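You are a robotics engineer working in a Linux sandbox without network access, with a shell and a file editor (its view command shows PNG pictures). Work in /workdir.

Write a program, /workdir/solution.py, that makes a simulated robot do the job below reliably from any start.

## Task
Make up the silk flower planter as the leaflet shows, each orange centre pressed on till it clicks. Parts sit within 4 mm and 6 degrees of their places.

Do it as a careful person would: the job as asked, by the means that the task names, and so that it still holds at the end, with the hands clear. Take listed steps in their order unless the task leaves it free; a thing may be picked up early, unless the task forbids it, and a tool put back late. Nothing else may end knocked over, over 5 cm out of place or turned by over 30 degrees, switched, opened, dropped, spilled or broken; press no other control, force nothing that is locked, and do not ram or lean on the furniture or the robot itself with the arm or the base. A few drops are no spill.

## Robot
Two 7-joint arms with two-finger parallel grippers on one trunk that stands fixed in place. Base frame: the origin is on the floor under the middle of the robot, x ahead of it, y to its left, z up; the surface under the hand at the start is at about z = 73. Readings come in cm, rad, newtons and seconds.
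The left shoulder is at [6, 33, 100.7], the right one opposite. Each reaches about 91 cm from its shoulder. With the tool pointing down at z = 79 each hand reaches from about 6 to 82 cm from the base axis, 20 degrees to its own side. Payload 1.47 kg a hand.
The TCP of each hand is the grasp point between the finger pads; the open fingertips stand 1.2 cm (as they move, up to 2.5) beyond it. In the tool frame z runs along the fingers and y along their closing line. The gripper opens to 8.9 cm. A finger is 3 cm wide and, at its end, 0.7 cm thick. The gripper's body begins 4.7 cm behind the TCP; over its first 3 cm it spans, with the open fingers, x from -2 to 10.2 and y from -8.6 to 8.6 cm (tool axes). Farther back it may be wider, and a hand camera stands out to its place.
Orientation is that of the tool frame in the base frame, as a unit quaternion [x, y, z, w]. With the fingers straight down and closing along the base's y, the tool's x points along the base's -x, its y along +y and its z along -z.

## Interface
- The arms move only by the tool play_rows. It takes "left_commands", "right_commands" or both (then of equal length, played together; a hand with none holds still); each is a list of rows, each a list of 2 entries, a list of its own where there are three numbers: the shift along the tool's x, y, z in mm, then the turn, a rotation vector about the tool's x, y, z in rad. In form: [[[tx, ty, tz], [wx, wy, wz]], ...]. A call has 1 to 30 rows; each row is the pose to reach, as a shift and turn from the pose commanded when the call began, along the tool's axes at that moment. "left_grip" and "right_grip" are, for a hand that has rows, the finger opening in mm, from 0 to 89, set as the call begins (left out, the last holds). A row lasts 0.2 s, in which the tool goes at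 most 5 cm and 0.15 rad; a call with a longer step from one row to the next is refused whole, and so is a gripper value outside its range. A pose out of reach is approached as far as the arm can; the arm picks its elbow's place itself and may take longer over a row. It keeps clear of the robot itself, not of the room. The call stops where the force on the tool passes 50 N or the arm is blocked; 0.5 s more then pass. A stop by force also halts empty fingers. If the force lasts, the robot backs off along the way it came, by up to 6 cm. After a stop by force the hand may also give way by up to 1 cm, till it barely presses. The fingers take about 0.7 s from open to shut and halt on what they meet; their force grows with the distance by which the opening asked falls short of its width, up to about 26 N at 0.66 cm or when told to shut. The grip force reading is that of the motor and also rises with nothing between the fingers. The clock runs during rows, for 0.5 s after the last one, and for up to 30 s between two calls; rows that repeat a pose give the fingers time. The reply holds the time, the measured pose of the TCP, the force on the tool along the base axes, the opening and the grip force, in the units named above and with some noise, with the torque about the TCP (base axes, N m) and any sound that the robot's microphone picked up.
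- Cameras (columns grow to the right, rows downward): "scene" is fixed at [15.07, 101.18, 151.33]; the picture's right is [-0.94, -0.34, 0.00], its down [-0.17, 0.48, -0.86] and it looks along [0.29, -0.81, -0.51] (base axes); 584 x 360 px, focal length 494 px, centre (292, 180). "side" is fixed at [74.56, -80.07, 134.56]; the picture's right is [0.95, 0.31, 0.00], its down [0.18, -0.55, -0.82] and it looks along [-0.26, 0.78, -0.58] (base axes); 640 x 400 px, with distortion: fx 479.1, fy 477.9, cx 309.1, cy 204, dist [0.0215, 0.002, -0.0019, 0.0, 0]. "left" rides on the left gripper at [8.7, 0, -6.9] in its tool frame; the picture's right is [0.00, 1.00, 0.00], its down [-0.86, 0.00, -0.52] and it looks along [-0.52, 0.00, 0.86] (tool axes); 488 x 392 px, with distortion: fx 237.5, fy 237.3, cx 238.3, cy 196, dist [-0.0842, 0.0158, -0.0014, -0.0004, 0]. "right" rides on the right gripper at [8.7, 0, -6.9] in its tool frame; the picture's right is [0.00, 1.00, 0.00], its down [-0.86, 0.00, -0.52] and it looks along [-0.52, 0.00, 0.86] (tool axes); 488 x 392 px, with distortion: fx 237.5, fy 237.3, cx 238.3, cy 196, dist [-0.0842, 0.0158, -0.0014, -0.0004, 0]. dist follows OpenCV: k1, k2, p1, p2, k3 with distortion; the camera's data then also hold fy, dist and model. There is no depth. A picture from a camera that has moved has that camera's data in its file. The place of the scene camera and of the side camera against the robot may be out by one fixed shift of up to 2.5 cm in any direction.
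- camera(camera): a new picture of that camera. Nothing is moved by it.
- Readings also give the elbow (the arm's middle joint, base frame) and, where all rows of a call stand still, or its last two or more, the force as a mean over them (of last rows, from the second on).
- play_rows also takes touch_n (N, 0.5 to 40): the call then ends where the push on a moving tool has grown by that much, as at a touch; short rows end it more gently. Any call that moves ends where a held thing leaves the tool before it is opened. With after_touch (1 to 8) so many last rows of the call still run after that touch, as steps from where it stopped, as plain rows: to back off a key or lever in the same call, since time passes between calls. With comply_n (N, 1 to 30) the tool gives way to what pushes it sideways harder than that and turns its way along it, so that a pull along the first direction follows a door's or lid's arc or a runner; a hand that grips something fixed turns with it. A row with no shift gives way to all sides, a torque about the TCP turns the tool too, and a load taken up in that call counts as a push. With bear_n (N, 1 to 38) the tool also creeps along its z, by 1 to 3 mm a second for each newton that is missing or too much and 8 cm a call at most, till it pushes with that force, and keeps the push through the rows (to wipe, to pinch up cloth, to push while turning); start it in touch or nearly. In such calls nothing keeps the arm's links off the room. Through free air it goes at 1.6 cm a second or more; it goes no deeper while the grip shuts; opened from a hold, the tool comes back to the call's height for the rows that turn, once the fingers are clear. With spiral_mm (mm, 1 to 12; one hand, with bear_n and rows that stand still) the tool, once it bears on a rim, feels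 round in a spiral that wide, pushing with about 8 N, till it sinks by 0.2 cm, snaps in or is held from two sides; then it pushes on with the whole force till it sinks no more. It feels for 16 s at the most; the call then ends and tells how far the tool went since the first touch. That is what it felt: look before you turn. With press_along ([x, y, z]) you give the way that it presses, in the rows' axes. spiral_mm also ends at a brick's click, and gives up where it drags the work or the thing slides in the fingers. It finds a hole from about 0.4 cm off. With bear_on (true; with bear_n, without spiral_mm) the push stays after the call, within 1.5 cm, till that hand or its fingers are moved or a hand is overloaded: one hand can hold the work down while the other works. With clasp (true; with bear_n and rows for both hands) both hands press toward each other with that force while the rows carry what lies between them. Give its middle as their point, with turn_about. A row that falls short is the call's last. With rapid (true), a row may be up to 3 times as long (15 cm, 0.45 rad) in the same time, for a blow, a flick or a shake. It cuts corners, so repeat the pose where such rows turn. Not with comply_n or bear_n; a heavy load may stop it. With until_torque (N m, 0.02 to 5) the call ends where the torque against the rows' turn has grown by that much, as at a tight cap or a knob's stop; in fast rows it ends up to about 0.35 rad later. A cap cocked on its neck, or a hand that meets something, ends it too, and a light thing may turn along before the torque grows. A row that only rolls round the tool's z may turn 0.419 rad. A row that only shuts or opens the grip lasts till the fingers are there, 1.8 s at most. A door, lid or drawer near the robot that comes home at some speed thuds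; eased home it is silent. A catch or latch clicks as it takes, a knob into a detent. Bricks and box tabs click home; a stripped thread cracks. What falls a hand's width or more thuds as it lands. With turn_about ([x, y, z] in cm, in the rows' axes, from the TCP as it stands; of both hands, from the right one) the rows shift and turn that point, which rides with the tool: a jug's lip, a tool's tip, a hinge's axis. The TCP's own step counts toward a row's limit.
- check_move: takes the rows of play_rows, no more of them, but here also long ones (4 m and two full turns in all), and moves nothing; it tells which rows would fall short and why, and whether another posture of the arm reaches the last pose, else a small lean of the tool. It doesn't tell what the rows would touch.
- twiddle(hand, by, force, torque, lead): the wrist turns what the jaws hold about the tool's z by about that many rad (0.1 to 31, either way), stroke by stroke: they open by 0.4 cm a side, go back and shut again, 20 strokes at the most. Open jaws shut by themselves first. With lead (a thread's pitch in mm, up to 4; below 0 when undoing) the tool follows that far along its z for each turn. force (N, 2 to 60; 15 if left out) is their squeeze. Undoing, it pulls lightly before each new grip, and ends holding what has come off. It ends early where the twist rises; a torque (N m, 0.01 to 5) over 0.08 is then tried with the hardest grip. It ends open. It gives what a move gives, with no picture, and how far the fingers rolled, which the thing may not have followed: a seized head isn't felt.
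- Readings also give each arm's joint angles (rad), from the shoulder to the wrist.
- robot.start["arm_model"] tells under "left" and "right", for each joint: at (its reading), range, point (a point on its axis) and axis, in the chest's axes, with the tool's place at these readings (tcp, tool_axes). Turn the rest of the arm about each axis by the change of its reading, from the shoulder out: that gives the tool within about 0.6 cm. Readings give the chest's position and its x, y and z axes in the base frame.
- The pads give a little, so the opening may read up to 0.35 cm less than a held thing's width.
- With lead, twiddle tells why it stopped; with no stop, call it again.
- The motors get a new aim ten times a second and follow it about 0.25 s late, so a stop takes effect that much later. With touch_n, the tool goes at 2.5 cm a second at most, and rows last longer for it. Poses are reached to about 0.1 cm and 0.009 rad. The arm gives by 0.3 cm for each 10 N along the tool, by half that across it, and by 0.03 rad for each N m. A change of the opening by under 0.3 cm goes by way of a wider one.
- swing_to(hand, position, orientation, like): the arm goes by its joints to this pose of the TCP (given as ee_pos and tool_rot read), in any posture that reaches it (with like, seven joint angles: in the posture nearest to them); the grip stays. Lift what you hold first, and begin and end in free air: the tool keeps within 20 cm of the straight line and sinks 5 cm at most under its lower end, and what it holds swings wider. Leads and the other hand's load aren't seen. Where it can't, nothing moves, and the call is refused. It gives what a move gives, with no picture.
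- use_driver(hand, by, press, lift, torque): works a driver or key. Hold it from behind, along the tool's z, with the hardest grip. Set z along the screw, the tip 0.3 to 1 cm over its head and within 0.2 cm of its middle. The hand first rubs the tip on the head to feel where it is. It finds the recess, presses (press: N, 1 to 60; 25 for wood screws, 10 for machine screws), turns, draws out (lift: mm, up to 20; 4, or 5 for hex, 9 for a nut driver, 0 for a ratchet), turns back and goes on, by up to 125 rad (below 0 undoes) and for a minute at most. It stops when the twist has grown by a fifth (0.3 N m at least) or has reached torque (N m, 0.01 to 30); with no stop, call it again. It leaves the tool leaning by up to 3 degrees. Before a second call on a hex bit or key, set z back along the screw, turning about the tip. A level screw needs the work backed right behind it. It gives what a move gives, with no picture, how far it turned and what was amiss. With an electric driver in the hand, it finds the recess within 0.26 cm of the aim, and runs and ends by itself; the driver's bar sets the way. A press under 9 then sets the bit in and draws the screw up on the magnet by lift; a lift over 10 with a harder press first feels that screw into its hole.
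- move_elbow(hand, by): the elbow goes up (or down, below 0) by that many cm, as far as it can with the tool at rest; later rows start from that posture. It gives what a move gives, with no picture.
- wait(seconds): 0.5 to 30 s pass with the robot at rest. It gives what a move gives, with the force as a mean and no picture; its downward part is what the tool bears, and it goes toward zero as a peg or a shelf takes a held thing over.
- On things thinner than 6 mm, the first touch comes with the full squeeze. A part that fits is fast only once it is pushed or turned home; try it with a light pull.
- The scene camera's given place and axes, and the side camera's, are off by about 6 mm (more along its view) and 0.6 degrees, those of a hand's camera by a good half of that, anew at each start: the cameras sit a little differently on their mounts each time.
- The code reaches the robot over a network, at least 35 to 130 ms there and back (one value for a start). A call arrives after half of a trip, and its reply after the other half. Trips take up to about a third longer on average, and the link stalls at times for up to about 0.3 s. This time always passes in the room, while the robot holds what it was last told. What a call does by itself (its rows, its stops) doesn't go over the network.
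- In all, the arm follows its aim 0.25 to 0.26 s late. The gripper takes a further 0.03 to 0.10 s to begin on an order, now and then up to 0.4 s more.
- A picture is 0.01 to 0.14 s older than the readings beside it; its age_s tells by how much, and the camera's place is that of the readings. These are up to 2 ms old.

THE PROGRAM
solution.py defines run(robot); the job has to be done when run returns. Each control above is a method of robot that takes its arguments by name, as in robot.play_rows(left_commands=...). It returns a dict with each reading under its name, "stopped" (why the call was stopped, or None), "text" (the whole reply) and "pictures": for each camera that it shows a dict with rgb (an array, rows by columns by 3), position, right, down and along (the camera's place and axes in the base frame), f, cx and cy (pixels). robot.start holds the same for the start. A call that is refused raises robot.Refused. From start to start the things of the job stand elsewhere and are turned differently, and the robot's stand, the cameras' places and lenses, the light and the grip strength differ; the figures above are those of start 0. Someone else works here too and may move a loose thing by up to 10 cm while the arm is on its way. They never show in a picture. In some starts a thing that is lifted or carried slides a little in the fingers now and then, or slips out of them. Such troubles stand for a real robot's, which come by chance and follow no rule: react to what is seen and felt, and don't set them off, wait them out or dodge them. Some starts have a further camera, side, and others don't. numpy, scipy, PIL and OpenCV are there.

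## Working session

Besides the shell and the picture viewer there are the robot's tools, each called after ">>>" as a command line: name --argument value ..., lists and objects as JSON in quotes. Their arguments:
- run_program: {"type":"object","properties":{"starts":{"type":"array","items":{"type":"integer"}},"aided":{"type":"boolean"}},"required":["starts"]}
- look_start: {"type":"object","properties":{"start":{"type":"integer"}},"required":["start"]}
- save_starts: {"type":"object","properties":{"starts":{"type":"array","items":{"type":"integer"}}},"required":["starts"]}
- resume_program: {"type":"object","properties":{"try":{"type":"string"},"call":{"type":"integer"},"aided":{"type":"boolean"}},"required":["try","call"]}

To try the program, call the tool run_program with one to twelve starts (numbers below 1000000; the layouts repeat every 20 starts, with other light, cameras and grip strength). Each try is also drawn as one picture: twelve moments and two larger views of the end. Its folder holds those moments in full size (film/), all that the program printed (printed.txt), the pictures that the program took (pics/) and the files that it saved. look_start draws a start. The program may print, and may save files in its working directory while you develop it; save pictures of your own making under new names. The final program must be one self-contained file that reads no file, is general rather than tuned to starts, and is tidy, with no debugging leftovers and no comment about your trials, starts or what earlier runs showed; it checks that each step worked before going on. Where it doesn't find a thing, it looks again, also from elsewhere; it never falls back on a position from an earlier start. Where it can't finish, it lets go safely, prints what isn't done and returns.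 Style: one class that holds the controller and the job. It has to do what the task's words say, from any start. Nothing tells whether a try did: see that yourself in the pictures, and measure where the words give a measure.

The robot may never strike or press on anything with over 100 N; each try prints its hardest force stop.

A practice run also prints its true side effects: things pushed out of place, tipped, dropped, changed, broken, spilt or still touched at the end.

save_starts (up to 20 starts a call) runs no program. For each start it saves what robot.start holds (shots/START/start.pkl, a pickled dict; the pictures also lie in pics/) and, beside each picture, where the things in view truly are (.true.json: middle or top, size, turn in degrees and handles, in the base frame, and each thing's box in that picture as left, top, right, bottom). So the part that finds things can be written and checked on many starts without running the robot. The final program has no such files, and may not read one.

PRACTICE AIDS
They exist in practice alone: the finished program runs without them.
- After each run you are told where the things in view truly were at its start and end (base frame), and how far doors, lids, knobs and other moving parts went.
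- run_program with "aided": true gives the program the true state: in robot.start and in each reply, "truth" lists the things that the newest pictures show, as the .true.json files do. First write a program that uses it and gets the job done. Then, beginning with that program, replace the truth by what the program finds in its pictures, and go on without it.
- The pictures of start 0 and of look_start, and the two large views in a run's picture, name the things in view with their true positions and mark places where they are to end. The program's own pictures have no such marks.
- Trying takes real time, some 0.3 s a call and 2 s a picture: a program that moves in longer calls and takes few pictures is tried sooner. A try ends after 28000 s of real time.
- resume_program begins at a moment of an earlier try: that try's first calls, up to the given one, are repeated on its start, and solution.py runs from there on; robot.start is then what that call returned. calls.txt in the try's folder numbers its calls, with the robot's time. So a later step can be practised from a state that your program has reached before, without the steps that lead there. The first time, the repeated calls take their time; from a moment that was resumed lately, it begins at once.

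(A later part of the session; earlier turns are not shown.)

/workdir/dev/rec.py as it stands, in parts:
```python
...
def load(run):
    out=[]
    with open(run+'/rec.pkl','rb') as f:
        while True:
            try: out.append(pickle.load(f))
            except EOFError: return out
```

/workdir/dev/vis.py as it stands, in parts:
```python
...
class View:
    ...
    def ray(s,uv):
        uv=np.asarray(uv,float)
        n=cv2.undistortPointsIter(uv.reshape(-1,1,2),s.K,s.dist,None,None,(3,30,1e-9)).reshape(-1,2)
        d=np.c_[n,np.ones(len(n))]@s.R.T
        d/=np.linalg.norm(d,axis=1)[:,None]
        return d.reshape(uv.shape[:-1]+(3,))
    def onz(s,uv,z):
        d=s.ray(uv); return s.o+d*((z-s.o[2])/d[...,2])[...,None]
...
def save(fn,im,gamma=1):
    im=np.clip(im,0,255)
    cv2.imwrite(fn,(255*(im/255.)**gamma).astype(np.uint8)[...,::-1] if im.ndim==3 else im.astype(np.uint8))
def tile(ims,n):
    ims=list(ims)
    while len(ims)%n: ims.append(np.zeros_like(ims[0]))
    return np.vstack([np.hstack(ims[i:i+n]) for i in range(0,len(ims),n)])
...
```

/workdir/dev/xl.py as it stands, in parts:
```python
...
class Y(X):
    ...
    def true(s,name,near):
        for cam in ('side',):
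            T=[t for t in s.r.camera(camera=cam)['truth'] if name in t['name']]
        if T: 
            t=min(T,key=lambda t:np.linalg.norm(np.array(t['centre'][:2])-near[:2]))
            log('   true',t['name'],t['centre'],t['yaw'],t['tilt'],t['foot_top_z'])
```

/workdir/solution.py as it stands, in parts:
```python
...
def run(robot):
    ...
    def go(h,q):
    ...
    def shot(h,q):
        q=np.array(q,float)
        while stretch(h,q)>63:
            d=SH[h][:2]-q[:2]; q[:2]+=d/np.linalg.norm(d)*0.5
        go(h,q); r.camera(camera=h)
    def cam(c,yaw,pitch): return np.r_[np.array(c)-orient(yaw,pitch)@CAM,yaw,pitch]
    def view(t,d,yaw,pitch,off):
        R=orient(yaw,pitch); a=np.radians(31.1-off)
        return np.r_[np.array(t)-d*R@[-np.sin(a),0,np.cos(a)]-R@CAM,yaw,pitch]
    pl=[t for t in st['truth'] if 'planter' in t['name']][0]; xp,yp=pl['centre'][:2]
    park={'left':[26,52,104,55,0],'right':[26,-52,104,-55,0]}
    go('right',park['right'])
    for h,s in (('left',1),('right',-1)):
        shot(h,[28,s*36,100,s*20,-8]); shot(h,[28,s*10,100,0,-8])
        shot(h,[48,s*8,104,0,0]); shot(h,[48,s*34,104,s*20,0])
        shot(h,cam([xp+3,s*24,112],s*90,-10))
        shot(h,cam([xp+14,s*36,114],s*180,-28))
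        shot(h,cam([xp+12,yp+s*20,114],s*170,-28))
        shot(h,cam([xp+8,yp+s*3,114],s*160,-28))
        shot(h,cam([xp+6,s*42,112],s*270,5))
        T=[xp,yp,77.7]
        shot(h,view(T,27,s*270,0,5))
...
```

View /workdir/tmp/a.png

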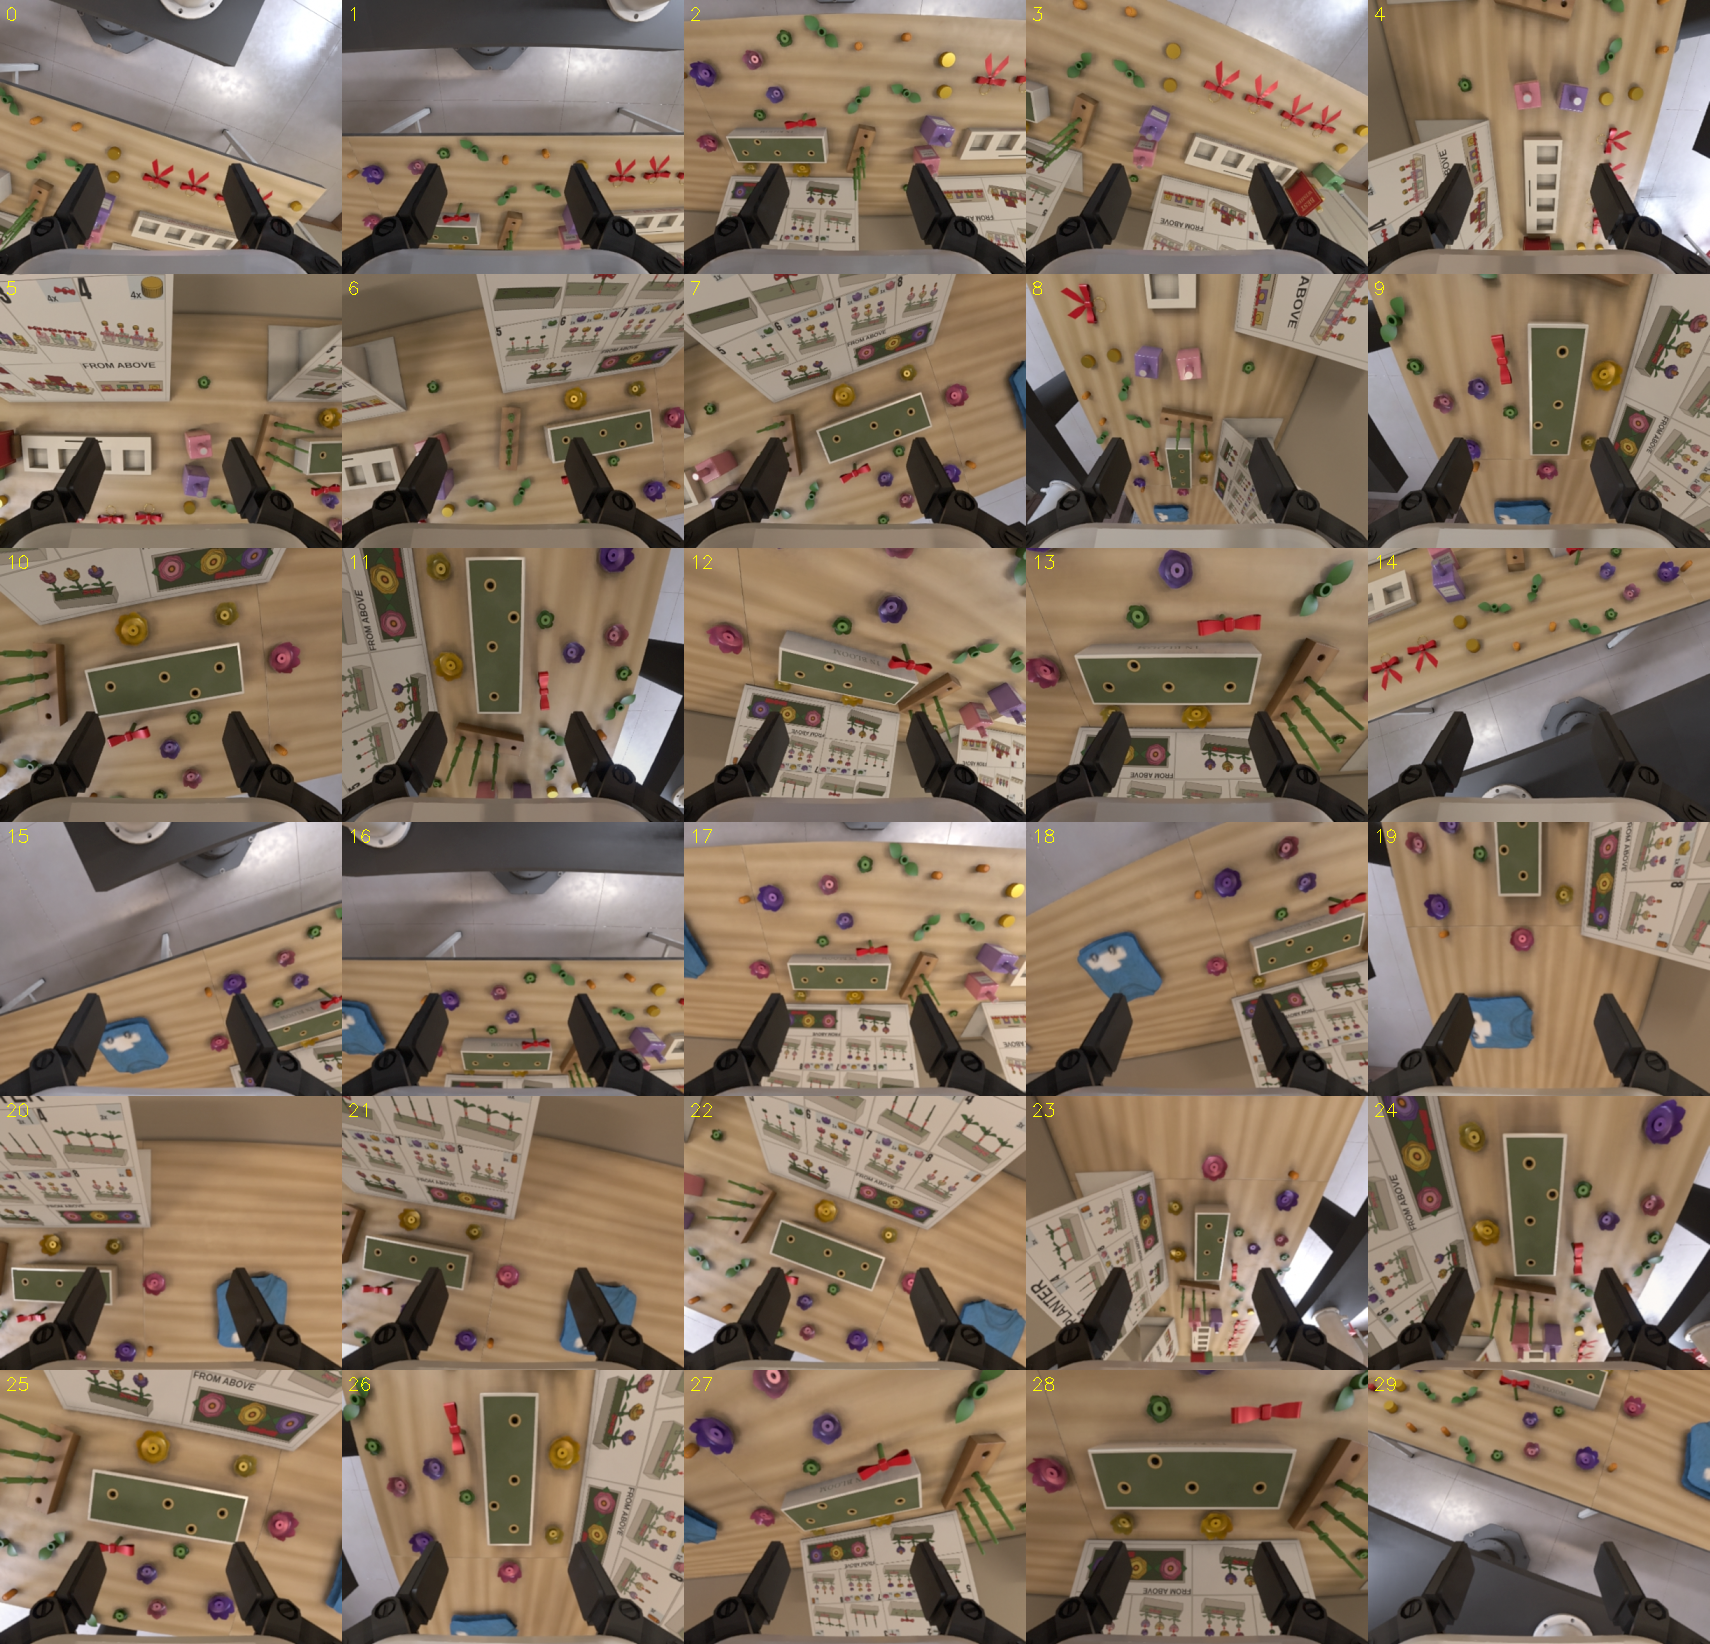

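```bash
cd /workdir; python - <<'EOF'
import json,glob,numpy as np
for s in range(20):
    T={}
    for f in glob.glob(f'shots/{s}/pics/*.true.json'):
        d=json.load(open(f)); d=d if isinstance(d,list) else d.get('things',d)
        for t in d: T[(t['name'],tuple(t['centre']))]=t
    T=list(T.values()); pl=[t for t in T if 'planter' in t['name']][0]
    far=[(t['name'].replace('flower ','').replace(' petal cup',''),t['centre'][:2]) for t in T if t['centre'][0]>pl['centre'][0]+3 and 'stem' not in t['name'] and (abs(t['centre'][1]-pl['centre'][1])<16 or t['centre'][0]>74)]
    print(s,len(T),pl['centre'][:2],pl['yaw'],max(t['centre'][0] for t in T if 'stem' in t['name']),far)
EOF
python - <<'EOF'
s=open('/workdir/solution.py').read()
a=s.index("        shot(h,[28,s*36"); 
s=s[:a]+'''        shot(h,[42,s*34,102,s*20,0]); shot(h,[42,s*6,102,0,0])
        shot(h,cam([xp-12,s*14,110],s*90,0))
        shot(h,cam([xp-14,s*22,112],s*180,-20))
        shot(h,cam([xp+14,yp+s*38,114],s*180,-28))
        shot(h,cam([xp+10,yp+s*16,114],s*165,-28))
        shot(h,cam([xp+2,yp+s*44,110],s*270,0))
        T=[xp,yp,77.7]
        shot(h,view(T,27,s*270,0,5))
        shot(h,view(T,24,s*170,-22,0))
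        shot(h,view(T,27,s*90,-10,10))
        shot(h,view(T,30,s*20,20,0))
        shot(h,view(T,21,0,0,10))
        go(h,[40,s*20,100,s*10,0])
        go(h,park[h])
'''
s=s.replace("[26,52,104,55,0]","[34,54,104,55,0]").replace("[26,-52,104,-55,0]","[34,-54,104,-55,0]")
open('/workdir/solution.py','w').write(s)
EOF
```

```text
0 16 [64.3, -11.0] -90.0 72.5 [('calyx', [82.6, 26.7]), ('large yellow', [73.7, -6.9]), ('small yellow', [73.5, -23.2])]
1 16 [68.0, -5.0] -96.0 74.9 [('leaf pair', [79.4, 23.3]), ('small pink', [77.0, -23.3]), ('large purple', [81.1, -38.1])]
2 16 [49.8, -8.9] -90.0 58.1 [('small purple', [58.5, -5.1])]
3 16 [55.2, 9.6] -88.0 53.9 [('calyx', [64.0, 12.8])]
4 16 [67.8, 2.5] -91.0 70.0 [('leaf pair', [79.7, 29.8])]
5 16 [59.8, -5.3] -92.0 62.6 [('leaf pair', [77.8, 24.8])]
6 16 [54.3, 4.0] -90.0 58.2 [('large purple', [63.5, -4.4])]
7 16 [66.7, -2.0] 90.0 67.2 [('leaf pair', [75.7, 32.1])]
8 16 [65.1, -10.0] -92.0 71.0 [('leaf pair', [75.5, 19.7])]
9 16 [59.3, -1.0] -90.0 54.1 [('leaf pair', [81.4, 25.2])]
10 16 [59.4, -8.8] -91.0 65.0 [('large yellow', [80.6, -33.2]), ('leaf pair', [76.4, 20.3])]
11 16 [54.3, 4.0] -90.0 61.6 [('small yellow', [63.1, 10.4])]
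12 16 [56.7, 2.1] -83.0 68.4 [('large yellow', [68.2, -5.0]), ('large purple', [67.5, -13.5])]
13 16 [53.1, 7.1] -100.0 55.0 []
14 16 [54.3, -2.3] 98.0 53.5 []
15 16 [49.3, -6.0] -90.0 55.0 []
16 16 [65.2, 0.8] 91.0 71.0 [('leaf pair', [76.8, 29.0])]
17 16 [56.9, 1.1] -99.0 59.3 [('calyx', [66.9, 10.1]), ('leaf pair', [74.6, 33.5])]
18 16 [63.8, -7.9] -90.0 66.7 [('calyx', [85.3, 17.2])]
19 16 [59.5, 2.3] -90.0 65.0 [('leaf pair', [74.5, 29.7]), ('calyx', [68.7, 12.5])]
```

>>> run_program --starts '[21,42,66,87,112,134,157,178]' --aided true

```text
start 21: the program ran to its end; ended at 86 s after 53 calls; force stops 0; side effects: none; picture: runs/012_start21/film.png
truly, at the start (base frame, cm): flower planter middle [68.0, -5.0, 75.4], turned -96.0 degrees; flower stem middle [67.4, 14.7, 80.0], turned -100.0 degrees; leaf pair middle [79.4, 23.3, 73.7], turned 166.0 degrees; flower calyx middle [55.7, -8.3, 73.5], turned 115.0 degrees; large pink petal cup middle [68.1, -26.9, 74.0], turned -98.0 degrees; small pink petal cup middle [77.0, -23.3, 74.0], turned -162.0 degrees; flower stem middle [71.2, 14.0, 80.0], turned -100.0 degrees; leaf pair middle [67.0, 24.1, 73.7], turned -142.0 degrees; flower calyx middle [46.8, -19.8, 73.5], turned 118.0 degrees; large yellow petal cup middle [60.0, -33.4, 74.0], turned -88.0 degrees; small yellow petal cup middle [56.9, -18.3, 74.0], turned 21.0 degrees; flower stem middle [74.9, 13.4, 80.0], turned -100.0 degrees; leaf pair middle [49.5, 23.3, 73.7], turned -122.0 degrees; flower calyx middle [57.3, 27.7, 73.5], turned -129.0 degrees; large purple petal cup middle [81.1, -38.1, 74.0], turned 12.0 degrees; small purple petal cup middle [47.4, -30.9, 74.0], turned 65.0 degrees
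truly, at the end (base frame, cm): flower planter middle [68.0, -5.0, 75.4], turned -96.0 degrees; flower stem middle [67.4, 14.7, 80.0], turned -100.0 degrees; leaf pair middle [79.4, 23.3, 73.7], turned 166.0 degrees; flower calyx middle [55.7, -8.3, 73.5], turned 115.0 degrees; large pink petal cup middle [68.1, -26.9, 74.0], turned -98.0 degrees; small pink petal cup middle [77.0, -23.3, 74.0], turned -162.0 degrees; flower stem middle [71.2, 14.0, 80.0], turned -100.0 degrees; leaf pair middle [67.0, 24.1, 73.7], turned -142.0 degrees; flower calyx middle [46.8, -19.8, 73.5], turned 118.0 degrees; large yellow petal cup middle [60.0, -33.4, 74.0], turned -88.0 degrees; small yellow petal cup middle [56.9, -18.3, 74.0], turned 21.0 degrees; flower stem middle [74.9, 13.4, 80.0], turned -100.0 degrees; leaf pair middle [49.5, 23.3, 73.7], turned -122.0 degrees; flower calyx middle [57.3, 27.7, 73.5], turned -129.0 degrees; large purple petal cup middle [81.1, -38.1, 74.0], turned 12.0 degrees; small purple petal cup middle [47.4, -30.9, 74.0], turned 65.0 degrees

start 42: the program ran to its end; ended at 83 s after 53 calls; force stops 0; side effects: none; picture: runs/012_start42/film.png
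truly, at the start (base frame, cm): flower planter middle [49.8, -8.9, 75.4], turned -90.0 degrees; flower stem middle [50.5, 12.9, 80.0], turned -87.0 degrees; leaf pair middle [28.4, -0.8, 73.7], turned 93.0 degrees; flower calyx middle [37.4, 16.1, 73.5], turned 67.0 degrees; large pink petal cup middle [42.7, -27.6, 74.0], turned 91.0 degrees; small pink petal cup middle [30.1, -27.7, 74.0], turned -83.0 degrees; flower stem middle [54.3, 13.1, 80.0], turned -87.0 degrees; leaf pair middle [50.0, 21.7, 73.7], turned -116.0 degrees; flower calyx middle [25.3, 12.9, 73.5], turned -68.0 degrees; large yellow petal cup middle [39.6, -15.6, 74.0], turned -101.0 degrees; small yellow petal cup middle [37.4, -4.7, 74.0], turned 114.0 degrees; flower stem middle [58.1, 13.2, 80.0], turned -87.0 degrees; leaf pair middle [66.7, 23.1, 73.7], turned -21.0 degrees; flower calyx middle [42.3, 26.2, 73.5], turned -167.0 degrees; large purple petal cup middle [57.0, -28.0, 74.0], turned 175.0 degrees; small purple petal cup middle [58.5, -5.1, 74.0], turned 38.0 degrees
truly, at the end (base frame, cm): flower planter middle [49.8, -8.9, 75.4], turned -90.0 degrees; flower stem middle [50.5, 12.9, 80.0], turned -87.0 degrees; leaf pair middle [28.4, -0.8, 73.7], turned 93.0 degrees; flower calyx middle [37.4, 16.1, 73.5], turned 67.0 degrees; large pink petal cup middle [42.7, -27.6, 74.0], turned 91.0 degrees; small pink petal cup middle [30.1, -27.7, 74.0], turned -83.0 degrees; flower stem middle [54.3, 13.1, 80.0], turned -87.0 degrees; leaf pair middle [50.0, 21.7, 73.7], turned -116.0 degrees; flower calyx middle [25.3, 12.9, 73.5], turned -68.0 degrees; large yellow petal cup middle [39.6, -15.6, 74.0], turned -101.0 degrees; small yellow petal cup middle [37.4, -4.7, 74.0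], turned 114.0 degrees; flower stem middle [58.1, 13.2, 80.0], turned -87.0 degrees; leaf pair middle [66.7, 23.1, 73.7], turned -21.0 degrees; flower calyx middle [42.3, 26.2, 73.5], turned -167.0 degrees; large purple petal cup middle [57.0, -28.0, 74.0], turned 175.0 degrees; small purple petal cup middle [58.5, -5.1, 74.0], turned 38.0 degrees

start 66: the program ran to its end; ended at 84 s after 53 calls; force stops 0; side effects: none; picture: runs/012_start66/film.png
truly, at the start (base frame, cm): flower planter middle [54.3, 4.0, 75.4], turned -90.0 degrees; flower stem middle [51.0, 23.5, 80.0], turned -72.0 degrees; leaf pair middle [40.8, 11.4, 73.7], turned -179.0 degrees; flower calyx middle [40.3, 31.1, 73.5], turned 168.0 degrees; large pink petal cup middle [41.5, -2.2, 74.0], turned 160.0 degrees; small pink petal cup middle [62.9, -15.2, 74.0], turned 11.0 degrees; flower stem middle [54.6, 24.7, 80.0], turned -72.0 degrees; leaf pair middle [64.7, 25.5, 73.7], turned -89.0 degrees; flower calyx middle [32.7, 37.5, 73.5], turned 18.0 degrees; large yellow petal cup middle [51.9, -22.3, 74.0], turned 172.0 degrees; small yellow petal cup middle [34.0, 22.5, 74.0], turned -36.0 degrees; flower stem middle [58.2, 25.9, 80.0], turned -72.0 degrees; leaf pair middle [55.4, 35.1, 73.7], turned -18.0 degrees; flower calyx middle [41.4, 6.2, 73.5], turned 60.0 degrees; large purple petal cup middle [63.5, -4.4, 74.0], turned 0.0 degrees; small purple petal cup middle [30.8, 4.0, 74.0], turned -31.0 degrees
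truly, at the end (base frame, cm): flower planter middle [54.3, 4.0, 75.4], turned -90.0 degrees; flower stem middle [51.0, 23.5, 80.0], turned -72.0 degrees; leaf pair middle [40.8, 11.4, 73.7], turned -179.0 degrees; flower calyx middle [40.3, 31.1, 73.5], turned 168.0 degrees; large pink petal cup middle [41.5, -2.2, 74.0], turned 160.0 degrees; small pink petal cup middle [62.9, -15.2, 74.0], turned 11.0 degrees; flower stem middle [54.6, 24.7, 80.0], turned -72.0 degrees; leaf pair middle [64.7, 25.5, 73.7], turned -89.0 degrees; flower calyx middle [32.7, 37.5, 73.5], turned 18.0 degrees; large yellow petal cup middle [51.9, -22.3, 74.0], turned 172.0 degrees; small yellow petal cup middle [34.0, 22.5, 74.0], turned -36.0 degrees; flower stem middle [58.2, 25.9, 80.0], turned -72.0 degrees; leaf pair middle [55.4, 35.1, 73.7], turned -18.0 degrees; flower calyx middle [41.4, 6.2, 73.5], turned 60.0 degrees; large purple petal cup middle [63.5, -4.4, 74.0], turned 0.0 degrees; small purple petal cup middle [30.8, 4.0, 74.0], turned -31.0 degrees

start 87: the program ran to its end; ended at 84 s after 53 calls; force stops 0; side effects: none; picture: runs/012_start87/film.png
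truly, at the start (base frame, cm): flower planter middle [66.7, -2.0, 75.4], turned 90.0 degrees; flower stem middle [59.6, 26.5, 80.0], turned -91.0 degrees; leaf pair middle [41.3, 35.9, 73.7], turned 34.0 degrees; flower calyx middle [57.2, 14.4, 73.5], turned -42.0 degrees; large pink petal cup middle [59.4, -22.0, 74.0], turned 127.0 degrees; small pink petal cup middle [46.0, -26.8, 74.0], turned 79.0 degrees; flower stem middle [63.4, 26.5, 80.0], turned -91.0 degrees; leaf pair middle [63.3, 35.9, 73.7], turned 19.0 degrees; flower calyx middle [49.9, 5.5, 73.5], turned 88.0 degrees; large yellow petal cup middle [52.0, -7.4, 74.0], turned -23.0 degrees; small yellow petal cup middle [41.4, 3.2, 74.0], turned -132.0 degrees; flower stem middle [67.2, 26.4, 80.0], turned -91.0 degrees; leaf pair middle [75.7, 32.1, 73.7], turned -51.0 degrees; flower calyx middle [51.3, 33.3, 73.5], turned 8.0 degrees; large purple petal cup middle [71.5, -24.6, 74.0], turned 63.0 degrees; small purple petal cup middle [41.2, -10.4, 74.0], turned -151.0 degrees
truly, at the end (base frame, cm): flower planter middle [66.7, -2.0, 75.4], turned 90.0 degrees; flower stem middle [59.6, 26.5, 80.0], turned -91.0 degrees; leaf pair middle [41.3, 35.9, 73.7], turned 34.0 degrees; flower calyx middle [57.2, 14.4, 73.5], turned -42.0 degrees; large pink petal cup middle [59.4, -22.0, 74.0], turned 127.0 degrees; small pink petal cup middle [46.0, -26.8, 74.0], turned 79.0 degrees; flower stem middle [63.4, 26.5, 80.0], turned -91.0 degrees; leaf pair middle [63.3, 35.9, 73.7], turned 19.0 degrees; flower calyx middle [49.9, 5.5, 73.5], turned 88.0 degrees; large yellow petal cup middle [52.0, -7.4, 74.0], turned -23.0 degrees; small yellow petal cup middle [41.4, 3.2, 74.0], turned -132.0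 degrees; flower stem middle [67.2, 26.4, 80.0], turned -91.0 degrees; leaf pair middle [75.7, 32.1, 73.7], turned -51.0 degrees; flower calyx middle [51.3, 33.3, 73.5], turned 8.0 degrees; large purple petal cup middle [71.5, -24.6, 74.0], turned 63.0 degrees; small purple petal cup middle [41.2, -10.4, 74.0], turned -151.0 degrees

start 112: the program ran to its end; ended at 86 s after 53 calls; force stops 0; side effects: none; picture: runs/012_start112/film.png
truly, at the start (base frame, cm): flower planter middle [56.7, 2.1, 75.4], turned -83.0 degrees; flower stem middle [61.1, 23.0, 80.0], turned -106.0 degrees; leaf pair middle [53.7, 33.2, 73.7], turned -117.0 degrees; flower calyx middle [35.5, 24.4, 73.5], turned 6.0 degrees; large pink petal cup middle [73.9, -25.2, 74.0], turned -117.0 degrees; small pink petal cup middle [46.7, -22.2, 74.0], turned 1.0 degrees; flower stem middle [64.8, 22.0, 80.0], turned -106.0 degrees; leaf pair middle [69.9, 33.6, 73.7], turned -102.0 degrees; flower calyx middle [43.6, 35.0, 73.5], turned 38.0 degrees; large yellow petal cup middle [68.2, -5.0, 74.0], turned 171.0 degrees; small yellow petal cup middle [45.7, 8.9, 74.0], turned 171.0 degrees; flower stem middle [68.4, 21.0, 80.0], turned -106.0 degrees; leaf pair middle [44.9, 17.7, 73.7], turned 155.0 degrees; flower calyx middle [47.3, 0.4, 73.5], turned -71.0 degrees; large purple petal cup middle [67.5, -13.5, 74.0], turned -173.0 degrees; small purple petal cup middle [39.9, -21.3, 74.0], turned 22.0 degrees
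truly, at the end (base frame, cm): flower planter middle [56.7, 2.1, 75.4], turned -83.0 degrees; flower stem middle [61.1, 23.0, 80.0], turned -106.0 degrees; leaf pair middle [53.7, 33.2, 73.7], turned -117.0 degrees; flower calyx middle [35.5, 24.4, 73.5], turned 6.0 degrees; large pink petal cup middle [73.9, -25.2, 74.0], turned -117.0 degrees; small pink petal cup middle [46.7, -22.2, 74.0], turned 1.0 degrees; flower stem middle [64.8, 22.0, 80.0], turned -106.0 degrees; leaf pair middle [69.9, 33.6, 73.7], turned -102.0 degrees; flower calyx middle [43.6, 35.0, 73.5], turned 38.0 degrees; large yellow petal cup middle [68.2, -5.0, 74.0], turned 171.0 degrees; small yellow petal cup middle [45.7, 8.9, 74.0], turned 171.0 degrees; flower stem middle [68.4, 21.0, 80.0], turned -106.0 degrees; leaf pair middle [44.9, 17.7, 73.7], turned 155.0 degrees; flower calyx middle [47.3, 0.4, 73.5], turned -71.0 degrees; large purple petal cup middle [67.5, -13.5, 74.0], turned -173.0 degrees; small purple petal cup middle [39.9, -21.3, 74.0], turned 22.0 degrees

start 134: the program ran to its end; ended at 87 s after 53 calls; force stops 0; side effects: none; picture: runs/012_start134/film.png
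truly, at the start (base frame, cm): flower planter middle [54.3, -2.3, 75.4], turned 98.0 degrees; flower stem middle [46.0, 18.9, 80.0], turned -101.0 degrees; leaf pair middle [31.0, 26.7, 73.7], turned 94.0 degrees; flower calyx middle [30.0, 17.5, 73.5], turned -61.0 degrees; large pink petal cup middle [28.7, -28.9, 74.0], turned -66.0 degrees; small pink petal cup middle [48.0, -26.3, 74.0], turned 143.0 degrees; flower stem middle [49.8, 18.2, 80.0], turned -101.0 degrees; leaf pair middle [51.3, 29.1, 73.7], turned -78.0 degrees; flower calyx middle [29.1, -0.4, 73.5], turned 16.0 degrees; large yellow petal cup middle [26.2, -9.3, 74.0], turned -152.0 degrees; small yellow petal cup middle [36.8, -18.2, 74.0], turned -33.0 degrees; flower stem middle [53.5, 17.5, 80.0], turned -101.0 degrees; leaf pair middle [40.1, 31.2, 73.7], turned 20.0 degrees; flower calyx middle [33.0, 11.2, 73.5], turned 14.0 degrees; large purple petal cup middle [38.5, -5.7, 74.0], turned 103.0 degrees; small purple petal cup middle [59.1, -33.0, 74.0], turned -50.0 degrees
truly, at the end (base frame, cm): flower planter middle [54.3, -2.3, 75.4], turned 98.0 degrees; flower stem middle [46.0, 18.9, 80.0], turned -101.0 degrees; leaf pair middle [31.0, 26.7, 73.7], turned 94.0 degrees; flower calyx middle [30.0, 17.5, 73.5], turned -61.0 degrees; large pink petal cup middle [28.7, -28.9, 74.0], turned -66.0 degrees; small pink petal cup middle [48.0, -26.3, 74.0], turned 143.0 degrees; flower stem middle [49.8, 18.2, 80.0], turned -101.0 degrees; leaf pair middle [51.3, 29.1, 73.7], turned -78.0 degrees; flower calyx middle [29.1, -0.4, 73.5], turned 16.0 degrees; large yellow petal cup middle [26.2, -9.3, 74.0], turned -152.0 degrees; small yellow petal cup middle [36.8, -18.2, 74.0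], turned -33.0 degrees; flower stem middle [53.5, 17.5, 80.0], turned -101.0 degrees; leaf pair middle [40.1, 31.2, 73.7], turned 20.0 degrees; flower calyx middle [33.0, 11.2, 73.5], turned 14.0 degrees; large purple petal cup middle [38.5, -5.7, 74.0], turned 103.0 degrees; small purple petal cup middle [59.1, -33.0, 74.0], turned -50.0 degrees

start 157: the program ran to its end; ended at 84 s after 53 calls; force stops 0; side effects: none; picture: runs/012_start157/film.png
truly, at the start (base frame, cm): flower planter middle [56.9, 1.1, 75.4], turned -99.0 degrees; flower stem middle [51.8, 19.6, 80.0], turned -83.0 degrees; leaf pair middle [35.8, 21.1, 73.7], turned -123.0 degrees; flower calyx middle [34.9, 6.1, 73.5], turned 44.0 degrees; large pink petal cup middle [36.5, -31.5, 74.0], turned -6.0 degrees; small pink petal cup middle [48.8, -29.2, 74.0], turned 30.0 degrees; flower stem middle [55.6, 20.1, 80.0], turned -83.0 degrees; leaf pair middle [48.0, 29.2, 73.7], turned 11.0 degrees; flower calyx middle [66.9, 10.1, 73.5], turned 57.0 degrees; large yellow petal cup middle [51.4, -20.6, 74.0], turned 177.0 degrees; small yellow petal cup middle [57.2, -32.2, 74.0], turned -99.0 degrees; flower stem middle [59.3, 20.6, 80.0], turned -83.0 degrees; leaf pair middle [74.6, 33.5, 73.7], turned 154.0 degrees; flower calyx middle [40.1, -5.1, 73.5], turned -29.0 degrees; large purple petal cup middle [43.7, 2.5, 74.0], turned 79.0 degrees; small purple petal cup middle [63.2, -24.7, 74.0], turned -147.0 degrees
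truly, at the end (base frame, cm): flower planter middle [56.9, 1.1, 75.4], turned -99.0 degrees; flower stem middle [51.8, 19.6, 80.0], turned -83.0 degrees; leaf pair middle [35.8, 21.1, 73.7], turned -123.0 degrees; flower calyx middle [34.9, 6.1, 73.5], turned 44.0 degrees; large pink petal cup middle [36.5, -31.5, 74.0], turned -6.0 degrees; small pink petal cup middle [48.8, -29.2, 74.0], turned 30.0 degrees; flower stem middle [55.6, 20.1, 80.0], turned -83.0 degrees; leaf pair middle [48.0, 29.2, 73.7], turned 11.0 degrees; flower calyx middle [66.9, 10.1, 73.5], turned 57.0 degrees; large yellow petal cup middle [51.4, -20.6, 74.0], turned 177.0 degrees; small yellow petal cup middle [57.2, -32.2, 74.0], turned -99.0 degrees; flower stem middle [59.3, 20.6, 80.0], turned -83.0 degrees; leaf pair middle [74.6, 33.5, 73.7], turned 154.0 degrees; flower calyx middle [40.1, -5.1, 73.5], turned -29.0 degrees; large purple petal cup middle [43.7, 2.5, 74.0], turned 79.0 degrees; small purple petal cup middle [63.2, -24.7, 74.0], turned -147.0 degrees

start 178: the program ran to its end; ended at 85 s after 53 calls; force stops 0; side effects: none; picture: runs/012_start178/film.png
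truly, at the start (base frame, cm): flower planter middle [63.8, -7.9, 75.4], turned -90.0 degrees; flower stem middle [59.1, 8.9, 80.0], turned -88.0 degrees; leaf pair middle [57.5, 19.6, 73.7], turned -60.0 degrees; flower calyx middle [85.3, 17.2, 73.5], turned 106.0 degrees; large pink petal cup middle [60.6, -28.6, 74.0], turned -1.0 degrees; small pink petal cup middle [49.5, -12.3, 74.0], turned 180.0 degrees; flower stem middle [62.9, 9.0, 80.0], turned -88.0 degrees; leaf pair middle [52.5, -5.2, 73.7], turned 143.0 degrees; flower calyx middle [41.6, 15.3, 73.5], turned -67.0 degrees; large yellow petal cup middle [36.9, -33.4, 74.0], turned -165.0 degrees; small yellow petal cup middle [39.2, -3.9, 74.0], turned -128.0 degrees; flower stem middle [66.7, 9.1, 80.0], turned -88.0 degrees; leaf pair middle [68.3, 14.5, 73.7], turned -2.0 degrees; flower calyx middle [36.7, -15.6, 73.5], turned -107.0 degrees; large purple petal cup middle [49.3, -33.9, 74.0], turned -84.0 degrees; small purple petal cup middle [64.4, -36.3, 74.0], turned -39.0 degrees
truly, at the end (base frame, cm): flower planter middle [63.8, -7.9, 75.4], turned -90.0 degrees; flower stem middle [59.1, 8.9, 80.0], turned -88.0 degrees; leaf pair middle [57.5, 19.6, 73.7], turned -60.0 degrees; flower calyx middle [85.3, 17.2, 73.5], turned 106.0 degrees; large pink petal cup middle [60.6, -28.6, 74.0], turned -1.0 degrees; small pink petal cup middle [49.5, -12.3, 74.0], turned 180.0 degrees; flower stem middle [62.9, 9.0, 80.0], turned -88.0 degrees; leaf pair middle [52.5, -5.2, 73.7], turned 143.0 degrees; flower calyx middle [41.6, 15.3, 73.5], turned -67.0 degrees; large yellow petal cup middle [36.9, -33.4, 74.0], turned -165.0 degrees; small yellow petal cup middle [39.2, -3.9, 74.0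], turned -128.0 degrees; flower stem middle [66.7, 9.1, 80.0], turned -88.0 degrees; leaf pair middle [68.3, 14.5, 73.7], turned -2.0 degrees; flower calyx middle [36.7, -15.6, 73.5], turned -107.0 degrees; large purple petal cup middle [49.3, -33.9, 74.0], turned -84.0 degrees; small purple petal cup middle [64.4, -36.3, 74.0], turned -39.0 degrees
```

```bash
cd /workdir; cat > dev/data.py <<'EOF'
import sys; sys.path.insert(0,'/workdir/dev')
from vis import *; from rec import load
import glob
RUNS=sorted(glob.glob('/workdir/runs/011_*')+glob.glob('/workdir/runs/012_*'))
def survey(run):
    V=[];T={}
    for n,name,kw,r in load(run):
        if name=='camera':
            V.append((kw['camera'],r['pictures'][kw['camera']]))
            for t in r.get('truth',[]): T[(t['name'],tuple(t['centre']))]=t
    return V,list(T.values())
EOF
python - <<'EOF'
import sys; sys.path.insert(0,'dev')
from data import *
plots=[]
for run in RUNS:
    V,T=survey(run)
    pl=[t for t in T if 'planter' in t['name']][0]['centre']
    plot=np.full((440,440,3),255,np.uint8); tabs=[]
    P=[]
    for h,p in V:
        v=View(p); im=cv2.GaussianBlur(p['rgb'].astype(np.float32),(0,0),0.7)
        L=np.log(im+6); a=L[...,0]-L[...,1]; b=L[...,1]-L[...,2]
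        uv=np.stack(np.meshgrid(np.arange(488.),np.arange(392.)),-1)
        G=v.onz(uv[::4,::4],73)
        m=np.zeros((392,488),bool); m[::4,::4]=(G[...,0]>pl[0]-25)&(G[...,0]<pl[0]+8)&(abs(G[...,1]-pl[1])<35)&(v.ray(uv[::4,::4])[...,2]<-0.3)
        m&=(a>0.1)&(b>0.1)&(im[...,0]>60)
        t=np.median(L[m],0); tabs.append(np.exp(t)-6)
        L=L-t; a=L[...,0]-L[...,1]; b=L[...,1]-L[...,2]
        k=np.random.rand(392,488)<0.03; k[240:]=False
        k&=im.max(2)>30
        P.append(np.c_[a[k],b[k],im[k]])
    P=np.vstack(P); np.random.shuffle(P)
    x=np.clip(P[:,0]*160+170,0,439).astype(int); y=np.clip(200-P[:,1]*160,0,439).astype(int)
    plot[y,x]=P[:,2:]
    plot[200,::4]=0; plot[::4,170]=0; plot[120,::8]=0; plot[280,::8]=0;plot[::8,250]=0;plot[::8,90]=0
    cv2.putText(plot,run[-8:],(5,20),0,0.6,(0,0,0),1); plots.append(plot)
    tabs=np.array(tabs); n=len(tabs)//2
    print(run[-8:],[ (np.median(t,0).round(),np.log(t[:,0]/t[:,1]).std().round(3),np.log(t[:,1]/t[:,2]).std().round(3),np.log(t[:,1]).std().round(2)) for t in (tabs[:n],tabs[n:])])
save('tmp/a.png',tile(plots,4))
EOF
```

```text
1_start0 [(array([136., 107.,  75.], dtype=float32), np.float32(0.009), np.float32(0.021), np.float32(0.06)), (array([147., 113.,  79.], dtype=float32), np.float32(0.006), np.float32(0.01), np.float32(0.07))]
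_start15 [(array([113.,  87.,  60.], dtype=float32), np.float32(0.007), np.float32(0.01), np.float32(0.05)), (array([130.,  96.,  64.], dtype=float32), np.float32(0.01), np.float32(0.013), np.float32(0.04))]
start112 [(array([124.,  99.,  70.], dtype=float32), np.float32(0.006), np.float32(0.013), np.float32(0.09)), (array([129., 103.,  73.], dtype=float32), np.float32(0.006), np.float32(0.015), np.float32(0.03))]
start134 [(array([136., 103.,  71.], dtype=float32), np.float32(0.01), np.float32(0.007), np.float32(0.08)), (array([133.,  96.,  63.], dtype=float32), np.float32(0.006), np.float32(0.011), np.float32(0.05))]
start157 [(array([129.,  99.,  68.], dtype=float32), np.float32(0.005), np.float32(0.007), np.float32(0.06)), (array([129.,  95.,  65.], dtype=float32), np.float32(0.006), np.float32(0.016), np.float32(0.05))]
start178 [(array([110.,  82.,  55.], dtype=float32), np.float32(0.009), np.float32(0.018), np.float32(0.06)), (array([129.,  99.,  69.], dtype=float32), np.float32(0.005), np.float32(0.012), np.float32(0.06))]
_start21 [(array([129.,  92.,  56.], dtype=float32), np.float32(0.014), np.float32(0.009), np.float32(0.06)), (array([118.,  92.,  67.], dtype=float32), np.float32(0.005), np.float32(0.009), np.float32(0.05))]
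_start42 [(array([127., 101.,  71.], dtype=float32), np.float32(0.006), np.float32(0.006), np.float32(0.08)), (array([114.,  96.,  70.], dtype=float32), np.float32(0.007), np.float32(0.016), np.float32(0.06))]
_start66 [(array([149., 110.,  76.], dtype=float32), np.float32(0.009), np.float32(0.01), np.float32(0.05)), (array([144., 109.,  76.], dtype=float32), np.float32(0.006), np.float32(0.008), np.float32(0.08))]
_start87 [(array([123.,  92.,  65.], dtype=float32), np.float32(0.006), np.float32(0.01), np.float32(0.07)), (array([137.,  96.,  66.], dtype=float32), np.float32(0.007), np.float32(0.016), np.float32(0.05))]
```

View /workdir/tmp/a.png

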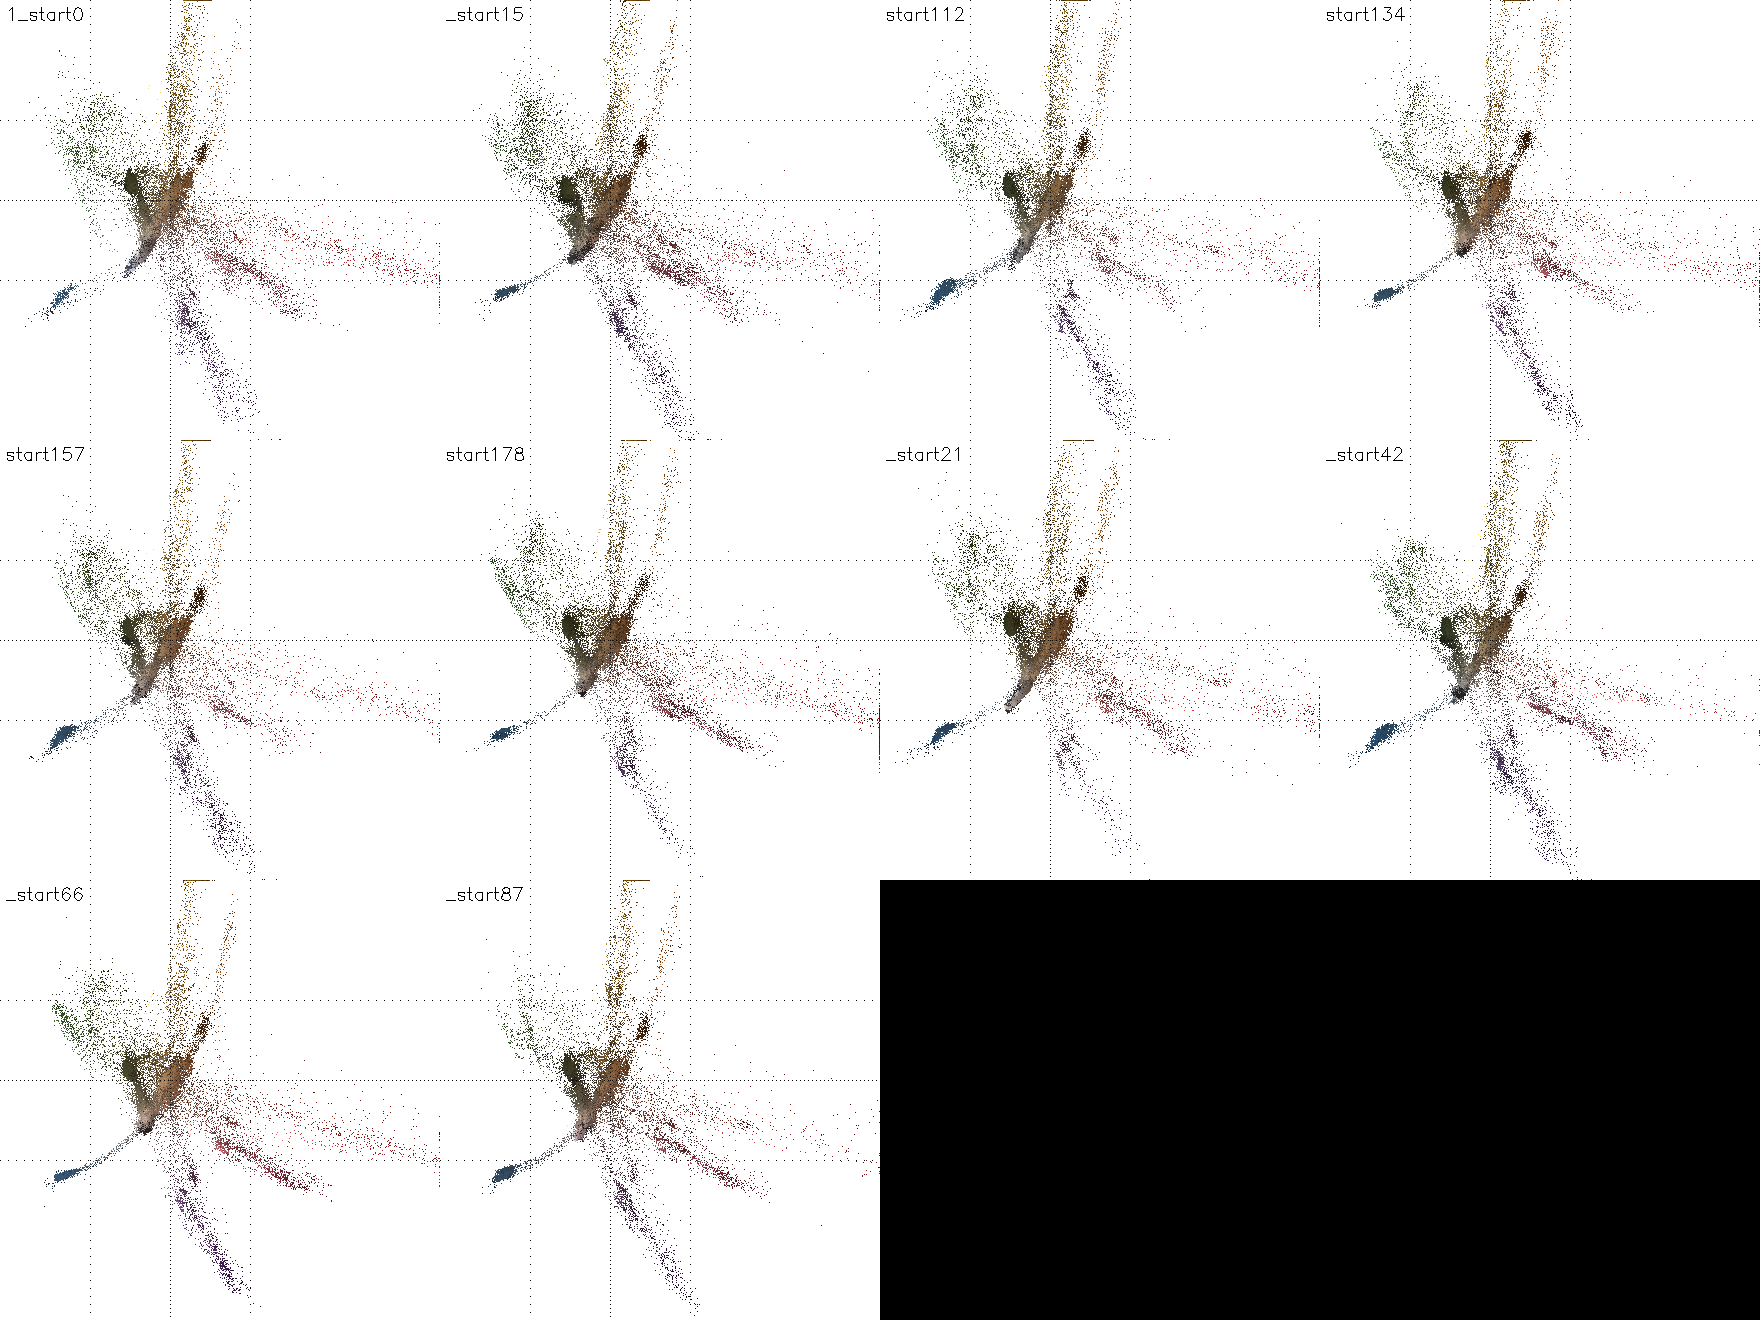

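```bash
cd /workdir; python - <<'EOF'
import sys; sys.path.insert(0,'dev')
from data import *
out=[]
for run,idx in ((RUNS[3],(1,5,9,20)),(RUNS[6],(4,8,11,13)),(RUNS[8],(0,6,21,22))):
    V,T=survey(run)
    tab={}
    for h in ('left','right'):
        L=np.vstack([np.log(p['rgb'][20:240:4,::4].reshape(-1,3)+6.) for k,p in V if k==h]); a=L[:,0]-L[:,1]; b=L[:,1]-L[:,2]
        m=(a>0.1)&(b>0.22)&(L[:,0]>4.2); tab[h]=np.median(L[m],0); 
    for i in idx:
        h,p=V[i]
        im=cv2.GaussianBlur(p['rgb'].astype(np.float32),(0,0),0.7)
        L=np.log(im+6)-tab[h]; a=L[...,0]-L[...,1]; b=L[...,1]-L[...,2]
        th=np.degrees(np.arctan2(b,a))%360; r=np.hypot(a,b); n=-0.8*a+0.6*b; t=0.6*a+0.8*b
        o=np.zeros(im.shape,np.uint8)
        o[(abs(n)<0.07)&(t>-0.13)&(t<0.25)&(L[...,1]>-0.9)]=(120,110,100)
        for (lo,hi,rr),c in (((76,100,.3),(255,255,0)),((58,76,.5),(255,128,0)),((110,190,.18),(0,90,60)),((110,190,.36),(0,255,0)),((333,365,.35),(255,0,0)),((300,333,.3),(255,130,200)),((260,300,.45),(130,0,255))):
            o[((th-lo)%360<hi-lo)&(r>rr)]=c
        out+=[o]
        if i in idx[:4:3] or i==idx[1] and 0: pass
    out+=[V[i][1]['rgb'] for i in idx]
save('tmp/a.png',tile(out[:16],4))
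EOF
```

```text
(no output)
```

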